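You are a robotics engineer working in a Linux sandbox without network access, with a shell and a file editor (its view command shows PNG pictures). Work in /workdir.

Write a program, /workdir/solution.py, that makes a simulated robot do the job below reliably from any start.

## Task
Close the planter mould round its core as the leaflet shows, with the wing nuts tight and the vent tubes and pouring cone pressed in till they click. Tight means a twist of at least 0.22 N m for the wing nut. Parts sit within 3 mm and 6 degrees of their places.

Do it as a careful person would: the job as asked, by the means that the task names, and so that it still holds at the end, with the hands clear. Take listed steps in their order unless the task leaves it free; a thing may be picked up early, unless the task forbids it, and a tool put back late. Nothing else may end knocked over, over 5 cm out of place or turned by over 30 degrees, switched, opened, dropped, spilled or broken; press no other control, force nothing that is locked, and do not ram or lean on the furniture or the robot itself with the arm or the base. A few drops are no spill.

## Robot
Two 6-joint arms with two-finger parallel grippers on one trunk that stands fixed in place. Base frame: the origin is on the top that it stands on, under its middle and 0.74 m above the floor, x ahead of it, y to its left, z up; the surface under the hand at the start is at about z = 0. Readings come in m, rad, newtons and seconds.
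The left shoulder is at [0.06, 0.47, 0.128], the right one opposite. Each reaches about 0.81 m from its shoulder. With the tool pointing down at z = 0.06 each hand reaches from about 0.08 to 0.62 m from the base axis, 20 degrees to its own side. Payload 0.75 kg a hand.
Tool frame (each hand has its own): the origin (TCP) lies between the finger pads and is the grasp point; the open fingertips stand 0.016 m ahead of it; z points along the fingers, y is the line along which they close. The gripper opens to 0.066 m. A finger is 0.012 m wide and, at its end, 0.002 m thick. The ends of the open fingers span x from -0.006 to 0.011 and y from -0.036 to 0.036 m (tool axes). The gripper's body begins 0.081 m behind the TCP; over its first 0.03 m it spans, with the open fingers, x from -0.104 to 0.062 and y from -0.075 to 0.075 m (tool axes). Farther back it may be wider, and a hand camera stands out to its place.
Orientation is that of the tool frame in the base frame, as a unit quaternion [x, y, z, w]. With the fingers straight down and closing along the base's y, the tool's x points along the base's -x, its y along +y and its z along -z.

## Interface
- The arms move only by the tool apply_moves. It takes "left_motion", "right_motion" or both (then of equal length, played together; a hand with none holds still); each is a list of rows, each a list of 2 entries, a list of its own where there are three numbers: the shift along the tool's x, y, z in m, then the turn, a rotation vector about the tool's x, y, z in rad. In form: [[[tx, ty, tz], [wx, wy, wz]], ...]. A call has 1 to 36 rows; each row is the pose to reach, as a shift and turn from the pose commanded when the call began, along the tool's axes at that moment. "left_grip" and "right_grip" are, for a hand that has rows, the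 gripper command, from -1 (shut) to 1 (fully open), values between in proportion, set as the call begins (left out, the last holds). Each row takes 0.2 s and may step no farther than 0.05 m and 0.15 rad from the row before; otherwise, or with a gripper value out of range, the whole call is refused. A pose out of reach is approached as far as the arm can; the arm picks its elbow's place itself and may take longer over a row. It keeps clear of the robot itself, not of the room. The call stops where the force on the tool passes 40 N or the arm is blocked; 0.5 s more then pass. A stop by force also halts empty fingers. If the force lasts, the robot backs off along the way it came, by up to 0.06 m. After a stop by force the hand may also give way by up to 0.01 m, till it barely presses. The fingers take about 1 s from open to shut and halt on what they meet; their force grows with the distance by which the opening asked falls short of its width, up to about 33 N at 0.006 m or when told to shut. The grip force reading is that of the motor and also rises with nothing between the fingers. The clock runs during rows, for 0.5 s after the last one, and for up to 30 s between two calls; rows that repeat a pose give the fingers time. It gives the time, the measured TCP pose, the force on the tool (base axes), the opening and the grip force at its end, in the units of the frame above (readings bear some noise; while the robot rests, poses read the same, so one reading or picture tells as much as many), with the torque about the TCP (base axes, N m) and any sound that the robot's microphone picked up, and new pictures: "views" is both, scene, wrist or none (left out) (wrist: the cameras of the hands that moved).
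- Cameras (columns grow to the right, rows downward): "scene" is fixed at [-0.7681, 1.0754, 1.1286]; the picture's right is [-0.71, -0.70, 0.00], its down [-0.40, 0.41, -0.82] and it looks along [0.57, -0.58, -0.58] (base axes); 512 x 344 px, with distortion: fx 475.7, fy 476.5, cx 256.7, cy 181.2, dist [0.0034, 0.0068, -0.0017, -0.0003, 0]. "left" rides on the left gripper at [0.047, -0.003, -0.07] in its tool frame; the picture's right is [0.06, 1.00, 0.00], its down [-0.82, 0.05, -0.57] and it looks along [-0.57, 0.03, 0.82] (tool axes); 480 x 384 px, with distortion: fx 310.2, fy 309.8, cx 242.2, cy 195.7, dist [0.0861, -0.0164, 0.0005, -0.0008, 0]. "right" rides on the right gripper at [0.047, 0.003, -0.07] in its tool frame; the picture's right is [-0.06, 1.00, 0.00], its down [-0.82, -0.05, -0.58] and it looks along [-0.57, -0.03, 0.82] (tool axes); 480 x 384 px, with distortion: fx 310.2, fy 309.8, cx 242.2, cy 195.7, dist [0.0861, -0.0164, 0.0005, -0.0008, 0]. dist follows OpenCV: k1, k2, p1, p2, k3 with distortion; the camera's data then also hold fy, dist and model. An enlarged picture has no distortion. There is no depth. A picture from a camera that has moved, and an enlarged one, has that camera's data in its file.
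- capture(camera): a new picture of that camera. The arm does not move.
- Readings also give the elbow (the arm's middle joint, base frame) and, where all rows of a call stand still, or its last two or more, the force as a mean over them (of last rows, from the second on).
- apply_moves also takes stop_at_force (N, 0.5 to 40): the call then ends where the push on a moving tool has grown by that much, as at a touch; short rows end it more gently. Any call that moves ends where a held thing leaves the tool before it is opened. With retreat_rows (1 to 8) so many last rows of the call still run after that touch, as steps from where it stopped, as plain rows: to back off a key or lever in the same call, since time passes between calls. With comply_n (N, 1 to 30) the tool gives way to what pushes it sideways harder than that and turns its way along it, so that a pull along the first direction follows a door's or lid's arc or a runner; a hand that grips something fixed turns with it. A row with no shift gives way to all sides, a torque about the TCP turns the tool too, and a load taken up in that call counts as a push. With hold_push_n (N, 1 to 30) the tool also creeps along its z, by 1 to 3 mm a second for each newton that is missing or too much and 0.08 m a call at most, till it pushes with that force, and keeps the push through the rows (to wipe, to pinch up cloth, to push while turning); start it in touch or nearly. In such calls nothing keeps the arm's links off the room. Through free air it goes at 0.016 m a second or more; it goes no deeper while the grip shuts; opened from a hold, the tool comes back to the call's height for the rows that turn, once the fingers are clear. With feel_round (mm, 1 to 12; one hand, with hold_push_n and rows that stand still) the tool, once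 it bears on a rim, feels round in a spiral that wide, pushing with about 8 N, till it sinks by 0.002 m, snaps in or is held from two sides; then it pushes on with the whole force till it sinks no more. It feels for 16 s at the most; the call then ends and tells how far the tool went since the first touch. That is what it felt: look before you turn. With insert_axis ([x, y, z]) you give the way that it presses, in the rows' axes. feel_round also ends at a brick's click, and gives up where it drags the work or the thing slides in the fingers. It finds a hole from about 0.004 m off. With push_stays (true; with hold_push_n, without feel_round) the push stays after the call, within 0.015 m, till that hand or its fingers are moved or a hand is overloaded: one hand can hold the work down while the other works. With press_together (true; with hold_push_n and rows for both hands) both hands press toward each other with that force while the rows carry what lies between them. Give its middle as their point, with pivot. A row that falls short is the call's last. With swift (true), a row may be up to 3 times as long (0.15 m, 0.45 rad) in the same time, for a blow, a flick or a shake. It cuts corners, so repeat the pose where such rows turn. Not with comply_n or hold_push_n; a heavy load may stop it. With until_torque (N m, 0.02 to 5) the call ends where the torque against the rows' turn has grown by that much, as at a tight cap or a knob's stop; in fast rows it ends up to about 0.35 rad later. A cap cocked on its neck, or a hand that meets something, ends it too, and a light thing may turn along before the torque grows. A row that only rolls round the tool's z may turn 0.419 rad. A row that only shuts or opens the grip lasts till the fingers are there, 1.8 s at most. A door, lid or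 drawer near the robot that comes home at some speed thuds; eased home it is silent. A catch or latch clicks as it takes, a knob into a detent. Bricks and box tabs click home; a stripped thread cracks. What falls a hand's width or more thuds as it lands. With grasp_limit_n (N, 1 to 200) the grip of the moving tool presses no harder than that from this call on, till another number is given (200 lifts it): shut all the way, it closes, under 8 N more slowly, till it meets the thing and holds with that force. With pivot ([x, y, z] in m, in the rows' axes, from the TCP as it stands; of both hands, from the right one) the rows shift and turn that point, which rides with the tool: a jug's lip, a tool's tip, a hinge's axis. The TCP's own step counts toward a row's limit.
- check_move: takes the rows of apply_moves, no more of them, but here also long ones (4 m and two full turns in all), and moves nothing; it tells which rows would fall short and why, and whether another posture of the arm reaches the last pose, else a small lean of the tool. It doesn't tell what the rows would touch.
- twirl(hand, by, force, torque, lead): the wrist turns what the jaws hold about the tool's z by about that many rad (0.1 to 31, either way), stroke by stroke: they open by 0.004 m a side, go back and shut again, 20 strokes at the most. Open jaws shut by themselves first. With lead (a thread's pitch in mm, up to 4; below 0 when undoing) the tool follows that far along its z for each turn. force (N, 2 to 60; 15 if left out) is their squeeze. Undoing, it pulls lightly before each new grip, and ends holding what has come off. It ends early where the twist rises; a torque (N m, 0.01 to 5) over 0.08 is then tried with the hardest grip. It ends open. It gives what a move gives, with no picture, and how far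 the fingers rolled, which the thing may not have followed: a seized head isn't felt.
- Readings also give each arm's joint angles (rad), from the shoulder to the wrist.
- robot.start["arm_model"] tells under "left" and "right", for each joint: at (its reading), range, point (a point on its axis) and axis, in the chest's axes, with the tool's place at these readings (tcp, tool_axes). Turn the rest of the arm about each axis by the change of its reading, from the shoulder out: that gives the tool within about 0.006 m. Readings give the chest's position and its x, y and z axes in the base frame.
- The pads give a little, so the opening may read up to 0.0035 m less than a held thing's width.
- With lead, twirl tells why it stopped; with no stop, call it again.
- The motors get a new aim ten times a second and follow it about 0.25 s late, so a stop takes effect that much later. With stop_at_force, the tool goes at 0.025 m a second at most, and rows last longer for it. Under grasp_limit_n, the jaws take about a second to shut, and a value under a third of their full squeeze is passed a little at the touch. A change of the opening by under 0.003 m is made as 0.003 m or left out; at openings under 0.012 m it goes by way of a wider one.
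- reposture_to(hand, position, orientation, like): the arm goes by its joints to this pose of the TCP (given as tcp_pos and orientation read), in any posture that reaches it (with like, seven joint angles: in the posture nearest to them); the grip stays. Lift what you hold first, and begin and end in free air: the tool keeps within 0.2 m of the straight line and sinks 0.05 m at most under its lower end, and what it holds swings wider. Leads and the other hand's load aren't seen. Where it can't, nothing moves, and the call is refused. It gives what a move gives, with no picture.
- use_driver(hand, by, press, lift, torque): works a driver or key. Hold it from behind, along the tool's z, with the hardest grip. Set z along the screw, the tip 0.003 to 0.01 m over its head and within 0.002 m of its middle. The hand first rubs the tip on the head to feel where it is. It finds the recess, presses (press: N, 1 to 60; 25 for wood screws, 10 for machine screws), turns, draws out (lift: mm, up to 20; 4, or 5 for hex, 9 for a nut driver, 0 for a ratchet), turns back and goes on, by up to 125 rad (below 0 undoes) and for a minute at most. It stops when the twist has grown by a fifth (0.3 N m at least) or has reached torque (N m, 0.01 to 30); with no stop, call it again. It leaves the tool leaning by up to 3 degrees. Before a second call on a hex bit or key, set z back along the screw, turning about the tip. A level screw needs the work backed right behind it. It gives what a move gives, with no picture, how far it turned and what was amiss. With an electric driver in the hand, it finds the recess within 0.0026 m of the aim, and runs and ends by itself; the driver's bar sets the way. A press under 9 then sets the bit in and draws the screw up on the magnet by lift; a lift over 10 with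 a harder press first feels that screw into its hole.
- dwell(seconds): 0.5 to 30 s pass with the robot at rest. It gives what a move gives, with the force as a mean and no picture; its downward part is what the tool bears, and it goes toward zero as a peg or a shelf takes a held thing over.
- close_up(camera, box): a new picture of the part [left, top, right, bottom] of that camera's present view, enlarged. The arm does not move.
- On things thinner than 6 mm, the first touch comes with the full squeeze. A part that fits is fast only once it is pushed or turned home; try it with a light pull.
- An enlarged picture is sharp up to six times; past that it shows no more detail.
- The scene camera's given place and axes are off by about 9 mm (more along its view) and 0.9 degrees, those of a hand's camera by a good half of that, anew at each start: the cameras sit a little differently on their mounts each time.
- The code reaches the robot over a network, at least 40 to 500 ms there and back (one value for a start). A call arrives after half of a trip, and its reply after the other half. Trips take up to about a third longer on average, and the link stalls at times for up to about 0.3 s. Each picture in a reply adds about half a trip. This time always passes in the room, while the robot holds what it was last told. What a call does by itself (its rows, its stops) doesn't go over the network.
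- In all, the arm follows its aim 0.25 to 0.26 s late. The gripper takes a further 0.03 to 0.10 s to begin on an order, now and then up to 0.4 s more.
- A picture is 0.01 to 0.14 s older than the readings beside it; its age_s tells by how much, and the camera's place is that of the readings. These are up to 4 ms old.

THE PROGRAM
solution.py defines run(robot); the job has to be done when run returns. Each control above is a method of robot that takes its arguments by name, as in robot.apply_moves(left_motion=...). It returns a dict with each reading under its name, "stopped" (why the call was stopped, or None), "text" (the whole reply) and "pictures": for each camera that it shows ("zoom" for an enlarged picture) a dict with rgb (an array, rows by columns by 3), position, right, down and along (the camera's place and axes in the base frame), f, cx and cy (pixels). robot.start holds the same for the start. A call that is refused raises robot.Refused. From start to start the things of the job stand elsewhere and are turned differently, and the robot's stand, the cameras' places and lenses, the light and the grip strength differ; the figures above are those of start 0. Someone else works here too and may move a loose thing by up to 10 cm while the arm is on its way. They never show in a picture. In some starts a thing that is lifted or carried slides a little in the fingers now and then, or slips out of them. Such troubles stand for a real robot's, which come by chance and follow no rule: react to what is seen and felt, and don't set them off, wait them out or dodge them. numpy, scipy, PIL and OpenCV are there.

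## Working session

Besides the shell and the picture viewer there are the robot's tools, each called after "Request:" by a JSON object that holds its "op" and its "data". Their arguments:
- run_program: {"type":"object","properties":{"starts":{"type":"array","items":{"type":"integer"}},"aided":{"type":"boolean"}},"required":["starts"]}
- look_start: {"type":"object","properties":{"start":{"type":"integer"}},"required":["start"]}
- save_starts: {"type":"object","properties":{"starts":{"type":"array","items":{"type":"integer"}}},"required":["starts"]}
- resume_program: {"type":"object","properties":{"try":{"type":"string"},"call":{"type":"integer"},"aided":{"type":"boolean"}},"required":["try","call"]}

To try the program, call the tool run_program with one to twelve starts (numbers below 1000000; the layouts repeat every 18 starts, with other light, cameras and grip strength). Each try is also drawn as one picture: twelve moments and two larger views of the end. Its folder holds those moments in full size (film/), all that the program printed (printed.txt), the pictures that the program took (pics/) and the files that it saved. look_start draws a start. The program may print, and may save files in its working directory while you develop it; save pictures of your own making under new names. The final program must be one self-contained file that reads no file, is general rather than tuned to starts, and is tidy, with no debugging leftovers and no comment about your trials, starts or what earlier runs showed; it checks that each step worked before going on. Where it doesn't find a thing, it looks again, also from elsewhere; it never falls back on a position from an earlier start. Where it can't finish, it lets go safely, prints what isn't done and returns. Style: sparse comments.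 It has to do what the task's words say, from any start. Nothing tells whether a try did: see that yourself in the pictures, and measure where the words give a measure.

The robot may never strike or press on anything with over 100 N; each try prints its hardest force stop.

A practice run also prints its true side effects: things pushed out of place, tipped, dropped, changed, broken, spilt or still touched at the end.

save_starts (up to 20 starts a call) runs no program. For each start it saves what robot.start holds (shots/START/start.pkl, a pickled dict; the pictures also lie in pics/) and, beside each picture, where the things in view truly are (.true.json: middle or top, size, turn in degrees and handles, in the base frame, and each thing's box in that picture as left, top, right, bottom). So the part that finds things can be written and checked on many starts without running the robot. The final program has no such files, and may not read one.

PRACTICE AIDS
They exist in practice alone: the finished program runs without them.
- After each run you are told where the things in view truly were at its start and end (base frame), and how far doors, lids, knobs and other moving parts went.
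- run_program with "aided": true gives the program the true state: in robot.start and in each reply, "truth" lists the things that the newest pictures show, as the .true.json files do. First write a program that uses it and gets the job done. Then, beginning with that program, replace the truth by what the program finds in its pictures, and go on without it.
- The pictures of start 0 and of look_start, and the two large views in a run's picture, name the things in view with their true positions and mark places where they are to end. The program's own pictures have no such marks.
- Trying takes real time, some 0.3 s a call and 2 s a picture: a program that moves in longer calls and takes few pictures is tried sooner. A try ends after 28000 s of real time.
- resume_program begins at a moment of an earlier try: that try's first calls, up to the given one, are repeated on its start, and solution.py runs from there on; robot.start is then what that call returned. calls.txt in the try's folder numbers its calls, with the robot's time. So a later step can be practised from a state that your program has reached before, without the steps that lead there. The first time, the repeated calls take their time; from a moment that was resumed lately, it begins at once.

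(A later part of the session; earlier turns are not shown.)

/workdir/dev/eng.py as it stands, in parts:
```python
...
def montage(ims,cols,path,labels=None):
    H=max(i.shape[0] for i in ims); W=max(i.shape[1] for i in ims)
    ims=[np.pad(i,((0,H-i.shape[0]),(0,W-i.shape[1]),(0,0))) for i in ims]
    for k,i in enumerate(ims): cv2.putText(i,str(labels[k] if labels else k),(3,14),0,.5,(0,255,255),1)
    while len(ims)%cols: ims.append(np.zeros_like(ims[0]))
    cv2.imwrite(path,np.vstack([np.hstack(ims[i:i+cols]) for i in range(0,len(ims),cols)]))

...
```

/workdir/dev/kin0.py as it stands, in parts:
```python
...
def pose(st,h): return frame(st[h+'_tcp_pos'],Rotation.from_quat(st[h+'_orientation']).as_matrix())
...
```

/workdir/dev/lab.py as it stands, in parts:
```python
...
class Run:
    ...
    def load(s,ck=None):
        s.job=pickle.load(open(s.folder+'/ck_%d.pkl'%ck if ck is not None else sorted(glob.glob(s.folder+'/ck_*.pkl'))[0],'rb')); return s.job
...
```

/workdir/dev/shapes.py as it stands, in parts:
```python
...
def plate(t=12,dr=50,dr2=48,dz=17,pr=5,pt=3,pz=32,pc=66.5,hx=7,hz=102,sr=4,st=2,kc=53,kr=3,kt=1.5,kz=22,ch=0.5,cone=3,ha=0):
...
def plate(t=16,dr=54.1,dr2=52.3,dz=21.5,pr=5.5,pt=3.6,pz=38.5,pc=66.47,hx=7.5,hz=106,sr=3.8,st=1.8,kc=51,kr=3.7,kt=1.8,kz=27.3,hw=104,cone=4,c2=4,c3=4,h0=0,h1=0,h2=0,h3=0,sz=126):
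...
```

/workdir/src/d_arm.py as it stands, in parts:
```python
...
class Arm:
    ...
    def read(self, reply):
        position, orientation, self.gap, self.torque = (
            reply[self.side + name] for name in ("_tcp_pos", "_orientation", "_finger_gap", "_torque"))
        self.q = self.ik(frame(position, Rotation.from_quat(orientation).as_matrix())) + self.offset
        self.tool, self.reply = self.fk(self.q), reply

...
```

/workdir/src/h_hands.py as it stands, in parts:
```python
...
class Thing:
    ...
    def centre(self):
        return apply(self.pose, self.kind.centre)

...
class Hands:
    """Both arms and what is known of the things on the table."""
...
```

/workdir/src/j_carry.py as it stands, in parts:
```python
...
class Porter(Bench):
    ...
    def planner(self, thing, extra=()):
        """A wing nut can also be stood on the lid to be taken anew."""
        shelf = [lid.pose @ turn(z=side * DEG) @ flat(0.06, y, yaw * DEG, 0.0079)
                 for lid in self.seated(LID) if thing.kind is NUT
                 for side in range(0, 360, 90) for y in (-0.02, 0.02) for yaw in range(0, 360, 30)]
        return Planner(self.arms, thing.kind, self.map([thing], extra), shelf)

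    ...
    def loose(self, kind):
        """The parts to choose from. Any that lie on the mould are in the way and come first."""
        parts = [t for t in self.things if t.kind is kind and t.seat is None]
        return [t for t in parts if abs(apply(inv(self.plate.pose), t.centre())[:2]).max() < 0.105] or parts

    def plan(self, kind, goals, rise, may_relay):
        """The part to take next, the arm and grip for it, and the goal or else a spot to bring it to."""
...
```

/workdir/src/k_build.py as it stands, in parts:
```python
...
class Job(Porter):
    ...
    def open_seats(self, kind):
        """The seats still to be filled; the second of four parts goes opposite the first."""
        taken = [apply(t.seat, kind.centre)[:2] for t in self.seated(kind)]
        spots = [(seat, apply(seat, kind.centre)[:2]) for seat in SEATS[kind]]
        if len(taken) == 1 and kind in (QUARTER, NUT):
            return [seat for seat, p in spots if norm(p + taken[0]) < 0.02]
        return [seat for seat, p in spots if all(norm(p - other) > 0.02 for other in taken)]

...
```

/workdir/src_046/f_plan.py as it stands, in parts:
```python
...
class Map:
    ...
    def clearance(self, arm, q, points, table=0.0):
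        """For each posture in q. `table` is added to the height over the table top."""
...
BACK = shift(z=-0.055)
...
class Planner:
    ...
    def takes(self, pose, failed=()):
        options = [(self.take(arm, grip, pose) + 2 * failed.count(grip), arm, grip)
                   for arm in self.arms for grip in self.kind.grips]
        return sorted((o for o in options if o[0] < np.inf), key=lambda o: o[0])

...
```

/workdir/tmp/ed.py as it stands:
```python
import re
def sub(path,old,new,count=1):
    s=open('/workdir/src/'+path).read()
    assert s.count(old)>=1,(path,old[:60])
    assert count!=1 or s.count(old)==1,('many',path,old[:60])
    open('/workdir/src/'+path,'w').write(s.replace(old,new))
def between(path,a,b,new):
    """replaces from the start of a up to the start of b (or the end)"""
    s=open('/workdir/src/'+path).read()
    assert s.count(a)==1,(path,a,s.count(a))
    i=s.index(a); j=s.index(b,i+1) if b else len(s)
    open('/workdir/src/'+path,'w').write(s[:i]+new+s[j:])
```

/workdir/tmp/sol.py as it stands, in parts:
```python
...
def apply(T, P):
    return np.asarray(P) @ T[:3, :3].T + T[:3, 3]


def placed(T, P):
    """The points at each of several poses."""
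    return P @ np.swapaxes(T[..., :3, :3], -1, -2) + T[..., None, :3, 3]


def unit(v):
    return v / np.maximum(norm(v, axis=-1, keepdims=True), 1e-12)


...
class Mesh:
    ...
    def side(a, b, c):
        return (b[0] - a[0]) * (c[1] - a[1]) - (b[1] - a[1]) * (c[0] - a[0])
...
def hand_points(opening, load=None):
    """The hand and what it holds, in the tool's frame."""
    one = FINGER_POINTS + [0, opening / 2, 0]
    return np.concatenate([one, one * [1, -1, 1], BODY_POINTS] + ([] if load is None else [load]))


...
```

```bash
cd /workdir/dev; cat ../runs/048_start55/o.txt | cut -c1-500; cat > t_chk.py <<'E'
from lab import *
from collections import Counter
D=sum((pickle.load(open(f,'rb')) for f in glob.glob('/workdir/runs/048_*/chk.pkl')),[])
print(Counter(re.sub(r'[\d.]+','#',t)[:260] for *_,t in D).most_common(8))
E
timeout 100 python t_chk.py
```

```text
every row is in reach
every row is in reach
right hand would fall short: row 4 (row 4: the arm would meet the robot's body; short by 0.025 m and 0.0 rad; no clear posture reaches the last pose from here)
every row is in reach
every row is in reach
every row is in reach
every row is in reach
every row is in reach
every row is in reach
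every row is in reach
[('every row is in reach', 1018), ("right hand would fall short: row # (row #: the arm would meet the robot's body; short by # m and # rad; no clear posture reaches the last pose from here)", 149), ('right hand would fall short: row #, # (row #: joint # at its end (# is at the shoulder); short by # m and # rad; another posture of the arm reaches the last pose)', 67), ("right hand would fall short: row # (row #: the arm would meet the robot's body; short by # m and # rad; no clear posture reaches the last pose from here; it does with the tool turned by [-#, #, -#] rad about the base axes)", 44), ("right hand would fall short: row # (row #: the arm would meet the robot's body; short by # m and # rad; no clear posture reaches the last pose from here; it does with the tool turned by [-#, #, #] rad about the base axes)", 39), ("right hand would fall short: row # (row #: the arm would meet the robot's body; short by # m and # rad; no clear posture reaches the last pose from here; it does with the tool turned by [-#, -#, #] rad about the base axes)", 22), ('right hand would fall short: row #, # (row #: joint # at its end (# is at the shoulder); short by # m and # rad; no clear posture reaches the last pose from here; it does with the tool turned by [-#, -#, #] rad about the base axes)', 11), ("right hand would fall short: row # (row #: the arm would meet the robot's body; short by # m and # rad; no clear posture reaches the last pose from here; it does with the tool turned by [#, #, -#] rad about the base axes)", 11)]
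```

```bash
cd /workdir/dev; cat > t_chk.py <<'E'
from lab import *
import matplotlib; matplotlib.use('Agg'); import matplotlib.pyplot as plt
D=sum((pickle.load(open(f,'rb')) for f in glob.glob('/workdir/runs/048_*/chk.pkl')),[])
D=[d for d in D if 'every row' in d[3] or "body" in d[3] and 'joint' not in d[3]]
bad=np.array(["body" in d[3] for d in D]); Q=np.array([d[1] for d in D]); T=np.array([d[2] for d in D]); O=np.array([d[0] for d in D])
sh=np.array([.06,-.47,0]); print(len(D),bad.mean(),bad[O>.05].mean(),bad[O<.05].mean())
fig,ax=plt.subplots(2,3,figsize=(15,9))
def rz(p): P=placed(T,np.array([p]))[:,0]-sh; return norm(P[:,:2],axis=1)*1e3,P[:,2]*1e3
for a,p in zip(ax[0],([0,0,0],[0,0,-.04],[0,0,-.09])):
    r,z=rz(p); a.scatter(r,z,c=np.where(bad,'r','g'),s=8); a.set_title(str(p))
r,z=rz([0,0,0]); P=T[:,:3,3]-sh; rad=unit(P*[1,1,0])
ax[1,0].scatter(r,Q[:,2],c=np.where(bad,'r','g'),s=8); ax[1,0].set_title('r q2')
ax[1,1].scatter(r,abs((T[:,:3,1]*rad).sum(1)),c=np.where(bad,'r','g'),s=8); ax[1,1].set_title('r, y radial')
ax[1,2].scatter(P[:,0],P[:,1],c=np.where(bad,'r','g'),s=8)
plt.savefig('/workdir/tmp/chk.png',dpi=70)
E
timeout 100 python t_chk.py
```

```text
Traceback (most recent call last):
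  File "/workdir/dev/t_chk.py", line 2, in <module>
    import matplotlib; matplotlib.use('Agg'); import matplotlib.pyplot as plt
    ^^^^^^^^^^^^^^^^^
ModuleNotFoundError: No module named 'matplotlib'
```

View /workdir/tmp/chk.png

```text
The path /workdir/tmp/chk.png does not exist. Please provide a valid path.
```

```bash
cd /workdir/dev; python - <<'E'
s=open('t_chk.py').read()
s=s.replace("import matplotlib; matplotlib.use('Agg'); import matplotlib.pyplot as plt\n","")
s=s[:s.index('fig,ax')]+'''
def rz(p): P=placed(T,np.array([p]))[:,0]-sh; return norm(P[:,:2],axis=1)*1e3,P[:,2]*1e3
def plot(x,y,name):
    im=np.full((400,480,3),255,np.uint8); u=(x-x.min())/np.ptp(x)*460+10; v=390-(y-y.min())/np.ptp(y)*360
    for a,b,c in zip(u,v,bad): cv2.circle(im,(int(a),int(b)),2,(0,0,255) if c else (0,160,0),-1)
    cv2.putText(im,'%s x %.1f..%.1f y %.2f..%.2f'%(name,x.min(),x.max(),y.min(),y.max()),(25,14),0,.45,(0,0,0),1); return im
r,z=rz([0,0,0]); P=T[:,:3,3]-sh; rad=unit(P*[1,1,0])
if __name__=='__main__':
  ims=[plot(*rz(p),str(p)) for p in ([0,0,0],[0,0,-.04],[0,0,-.09])]+[plot(r,Q[:,2],'r q2'),plot(r,abs((T[:,:3,1]*rad).sum(1)),'r yrad'),plot(P[:,0]*1e3,P[:,1]*1e3,'xy')]
  montage(ims,3,'/workdir/tmp/chk.png')
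'''
open('t_chk.py','w').write(s)
E
timeout 100 python t_chk.py
```

```text
1314 0.2252663622526636 0.27565084226646247 0.17549167927382753
```

View /workdir/tmp/chk.png

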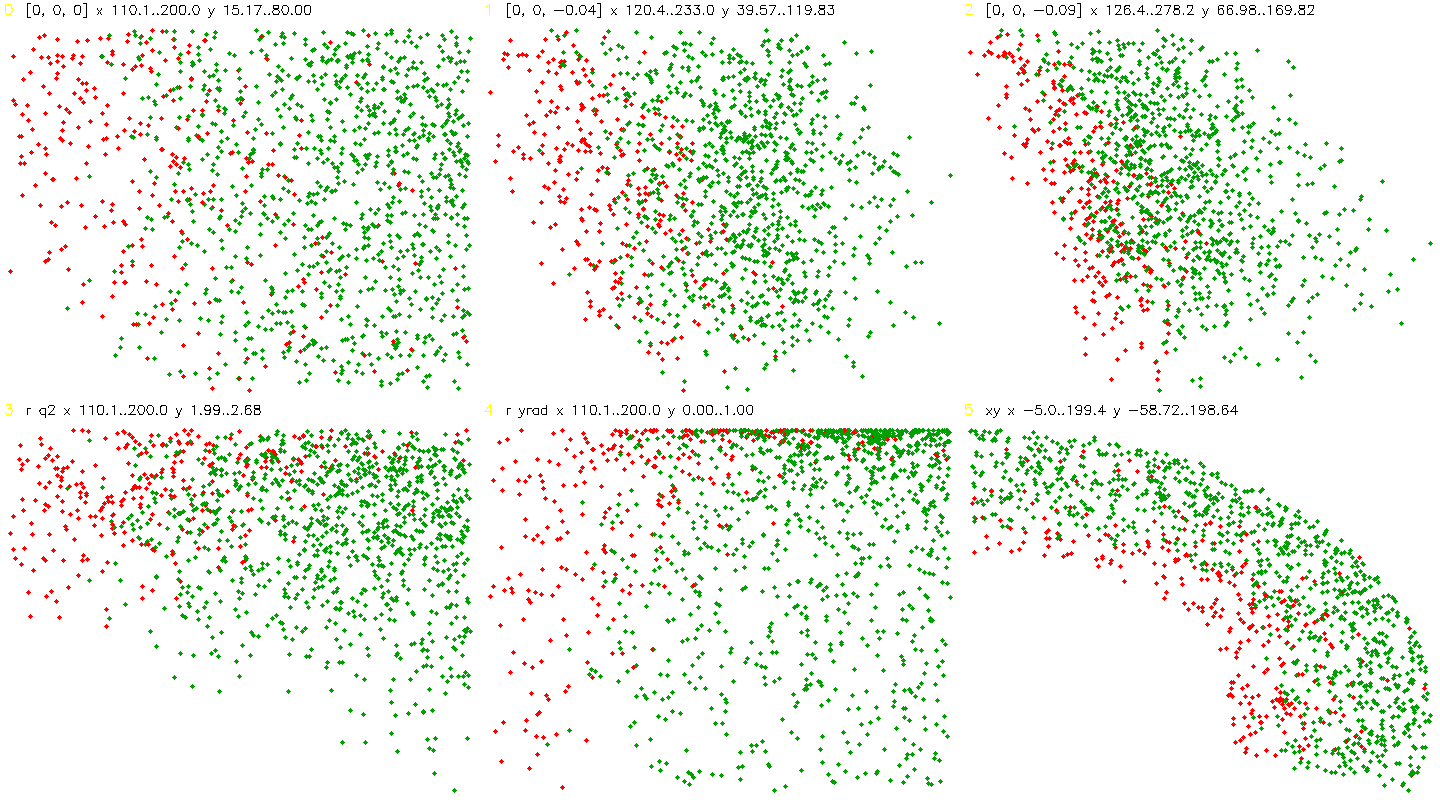

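```bash
cd /workdir/dev; cat > t_chk2.py <<'E'
from t_chk import *
HP={o:hand_points(o) for o in set(O)}
W=np.array([apply(t,HP[o])-sh for t,o in zip(T,O)])*1e3
nf=2*len(FINGER_POINTS)
def best(d):
    o=np.argsort(d); err=np.cumsum(~bad[o])+bad.sum()-np.cumsum(bad[o]); k=err.argmin(); return err[k],d[o][k]
res=[]
for h in (20,40,50,60,70,80,90,100,130):
    for c in (0,40,60,70,80,90,100):
        for cx in (0,):
            lat=norm(np.maximum(abs(W[...,:2])-c,0),axis=2)
            for R in (0,20,40,60,80,100,110,120):
                if not 70<=R+c<=130: continue
                d=np.hypot(np.maximum(lat-R,0),np.maximum(W[...,2]-h,0))
                for nm,dd in (('all',d.min(1)),('fing',d[:,:nf].min(1))): res.append((*best(dd),h,c,R,nm))
res.sort(); print(bad.sum(),len(bad))
for x in res[:14]: print(x)
E
timeout 500 python t_chk2.py
```

```text
1314 0.2252663622526636 0.27565084226646247 0.17549167927382753
296 1314
(np.int64(70), np.float64(4.88465550744823), 70, 40, 60, 'all')
(np.int64(71), np.float64(26.34595574341353), 60, 40, 40, 'all')
(np.int64(74), np.float64(4.190436087299389), 80, 40, 60, 'all')
(np.int64(75), np.float64(5.4828169603499095), 70, 0, 110, 'all')
(np.int64(75), np.float64(24.091552932691343), 70, 40, 40, 'all')
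(np.int64(76), np.float64(28.46092690926396), 50, 40, 40, 'all')
(np.int64(77), np.float64(2.353890321433127), 80, 0, 110, 'all')
(np.int64(81), np.float64(8.77820231488306), 60, 40, 60, 'all')
(np.int64(82), np.float64(12.379764893736336), 70, 0, 100, 'all')
(np.int64(84), np.float64(10.28996314987048), 80, 0, 100, 'all')
(np.int64(84), np.float64(17.97592959265698), 60, 0, 100, 'all')
(np.int64(85), np.float64(4.190436087299389), 80, 40, 60, 'fing')
(np.int64(86), np.float64(0.06425307198834673), 90, 40, 60, 'all')
(np.int64(86), np.float64(26.451720512830228), 70, 40, 40, 'fing')
```

```bash
cd /workdir/dev; cat > t_chk3.py <<'E'
from t_chk import *
HP={o:hand_points(o) for o in set(O)}
W=np.array([apply(t,HP[o])-sh for t,o in zip(T,O)])*1e3
ev,ok=pickle.load(open('/workdir/tmp/body.pkl','rb'))
for R,h in ((90,50),(100,60),(100,70),(110,70)):
    f=lambda W:np.maximum(norm(W[...,:2],axis=-1)-R,W[...,2]-h).min(-1)
    g=lambda W:norm(np.maximum(np.stack([norm(W[...,:2],axis=-1)-R,W[...,2]-h],-1),0),axis=-1).min(-1)
    for nm,fn in (('max',f),('euc',g)):
        d=fn(W); b=np.digitize(d,np.arange(0,45,5))
        print(R,h,nm,' '.join('%d/%d'%(bad[b==k].sum(),(b==k).sum()) for k in range(10)))
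        print('    events',[int(fn((apply(T_,hand_points(gp))-sh)*1e3)) for _,n,s,q,T_,gp,t in ev])
E
timeout 500 python t_chk3.py
```

```text
1314 0.2252663622526636 0.27565084226646247 0.17549167927382753
90 50 max 6/6 26/26 26/26 61/64 85/94 62/95 30/112 0/147 0/121 0/623
    events [38, 37, 38, 37, 25, 298, 28, 27, 29, 28, 28, 28, 20, 20, 20, 20, 38, 38, 37, 37]
90 50 euc 0/0 29/29 24/24 38/40 72/77 60/79 42/77 26/111 5/88 0/789
    events [40, 40, 40, 40, 27, 356, 28, 27, 32, 32, 31, 31, 24, 24, 24, 24, 41, 40, 39, 39]
100 60 max 58/58 61/64 85/94 62/95 30/112 0/147 0/121 0/121 0/112 0/390
    events [28, 27, 28, 27, 15, 288, 18, 17, 19, 18, 18, 18, 10, 10, 10, 10, 28, 28, 27, 27]
100 60 euc 0/0 116/119 82/90 46/70 41/94 11/104 0/108 0/106 0/113 0/510
    events [28, 28, 28, 28, 16, 343, 18, 17, 21, 21, 21, 20, 12, 12, 11, 11, 29, 28, 27, 27]
100 70 max 89/89 75/78 65/84 56/113 11/113 0/155 0/133 0/103 0/111 0/335
    events [18, 17, 18, 17, 12, 288, 18, 17, 19, 18, 18, 18, 8, 8, 8, 8, 18, 18, 17, 17]
100 70 euc 0/0 156/159 63/79 50/91 26/96 1/113 0/119 0/111 0/104 0/442
    events [18, 18, 18, 18, 15, 340, 18, 17, 20, 19, 19, 19, 10, 9, 9, 9, 19, 18, 17, 17]
110 70 max 204/216 62/95 30/112 0/147 0/121 0/121 0/112 0/91 0/96 0/203
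    events [18, 17, 18, 17, 5, 278, 8, 7, 9, 8, 8, 8, 0, 0, 0, 0, 18, 18, 17, 17]
110 70 euc 0/0 259/302 31/98 6/115 0/123 0/103 0/105 0/86 0/92 0/290
    events [18, 17, 18, 17, 5, 331, 8, 7, 11, 10, 10, 10, 0, 0, 0, 0, 18, 18, 17, 17]
```

```bash
cd /workdir/tmp; cat > e49.py <<'E'
from ed import *
between('f_plan.py','''        """A cost for how near the open hand comes to other things."""''','''
    def at_rest''','''        """A cost for how near the open hand comes to other things, and to the arm's foot, which the robot shuns."""
        T, hand = pose @ grip.pose, hand_points(grip.opening)
        gap = self.obstacles.clearance(arm, arm.ik(np.array([T, T @ BACK])), hand, table=0.02).min()
        P = apply(T, hand)
        at_foot = np.minimum(0.128 - norm(P[:, :2] - arm.shoulder[:2], axis=1), 0.088 - P[:, 2]).max()
        return max(0, 9 - gap / MM) ** 2 / 10 + 350 * max(0, at_foot) if gap > 0.0005 else np.inf
''')
E
python e49.py; cd ../dev; cat > t_foot.py <<'E'
from lab import *
Hands.note=lambda *a:None
for run,ck,kind,at in (('046_start65',13,NUT,(.149,-.365)),('046_start69',11,NUT,(.05,-.317)),('046_start69',14,TUBE,(.244,-.518)),('046_start57',18,CONE,(.2,-.48))):
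    job=pickle.load(open('/workdir/runs/%s/ck_%d.pkl'%(run,ck),'rb'))
    th=min(job.loose(kind),key=lambda t:norm(t.centre()[:2]-at)); print(run,th.centre())
    job.things=[t for t in job.things if t.kind is not kind or t is th or t.seat is not None]
    print([(round(c,1),a.side[0],np.round(g.pose[:3,2],2).tolist()) for c,a,g in job.planner(th).takes(th.pose)[:3]])
    p=job.plan(kind,job.plate.pose@np.array(job.open_seats(kind)),.03,True)
    print('  ',p and (p[1].side,np.round(p[2].pose[:3,2],2),p[4] is not None))
E
timeout 300 python t_foot.py; cd ..; python dev/build.py; awk 'length>120' solution.py; python dev/flakes.py solution.py | grep -v "unused local"; grep -n "#" solution.py | cut -c1-140
```

```text
046_start65 [ 0.1486 -0.3649  0.0091]
[(np.float64(0.9), 'r', [0.47, -0.87, 0.17]), (np.float64(2.3), 'r', [0.66, -0.71, 0.24]), (np.float64(2.4), 'r', [0.47, -0.87, 0.17])]
   ('right', array([ 0.47, -0.87,  0.17]), True)
046_start69 [ 0.0509 -0.3167  0.0093]
[(np.float64(0.4), 'r', [-0.5, -0.87, -0.0]), (np.float64(0.4), 'r', [-0.47, -0.87, 0.17]), (np.float64(0.5), 'r', [-0.47, -0.87, -0.17])]
   ('right', array([-0.47, -0.87,  0.17]), True)
046_start69 [ 0.2444 -0.5178  0.0063]
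[(np.float64(0.3), 'r', [-0.5, -0.87, -0.0]), (np.float64(0.3), 'r', [-0.5, -0.87, -0.0]), (np.float64(0.3), 'r', [-0.5, -0.87, -0.0])]
   ('right', array([-0.  , -0.97, -0.26]), False)
046_start57 [ 0.2042 -0.482   0.0286]
[(np.float64(0.3), 'r', [-0.49, 0.09, -0.87]), (np.float64(0.3), 'r', [-0.49, -0.09, -0.87]), (np.float64(0.4), 'r', [-0.43, 0.25, -0.87])]
   ('right', array([-0.49,  0.09, -0.87]), False)
/workdir/solution.py 2299 lines; longest 120
unused globals ['k', 'run']
unused methods []
unused attrs []
21:# ---------------------------------------------------------------- geometry
99:# ---------------------------------------------------------------- meshes
208:# ---------------------------------------------------------------- pictures
348:        # The glossy tubes mirror the lid along their outline.
383:# ---------------------------------------------------------------- the parts (sizes in mm)
611:# ---------------------------------------------------------------- arms
614:NUDGE = 0.011       # a joint takes no notice of a much smaller change of its command
767:        q = q + max(0, 0.39 - q[2]) * np.array([0, -0.5, 1, 0, -0.5, 0])     # a straight elbow could flip over
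852:# ---------------------------------------------------------------- fitting models to pictures
964:# ---------------------------------------------------------------- clearance and routes
1058:RELAY = 3           # the cost of putting a part down on its way
1159:# ---------------------------------------------------------------- finding things
1161:ENOUGH = 0.45       # share of a thing's edges that a picture has to bear out
1321:# ---------------------------------------------------------------- moving about and looking
1497:# ---------------------------------------------------------------- getting to know the table
1507:FLOORS = 0, 0.019, LID_TOP      # the table, the plate or a block, the lid
1642:# ---------------------------------------------------------------- picking and carrying
1933:# ---------------------------------------------------------------- building the mould
1935:TIGHT = 0.4         # N m over the twist that is read while the nut runs free
2007:            if feel and arm.tool[2, 3] < low[2, 3] + 0.003:     # it has caught on
2056:        nearer = -0.9 * MM * inv(arm.hold)[:2, 0]       # the black clip's outline puts it too far from the camera
2060:        for _ in range(4):      # pulling a jammed clip back would lift the quarters
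```

```bash
cd /workdir; rm -rf src_049; cp -r src src_049; cp solution.py tmp/sol_049.py; md5sum solution.py
```

```text
0bfdf5a1d32f01ca1fee9bee136fdeaa  solution.py
```

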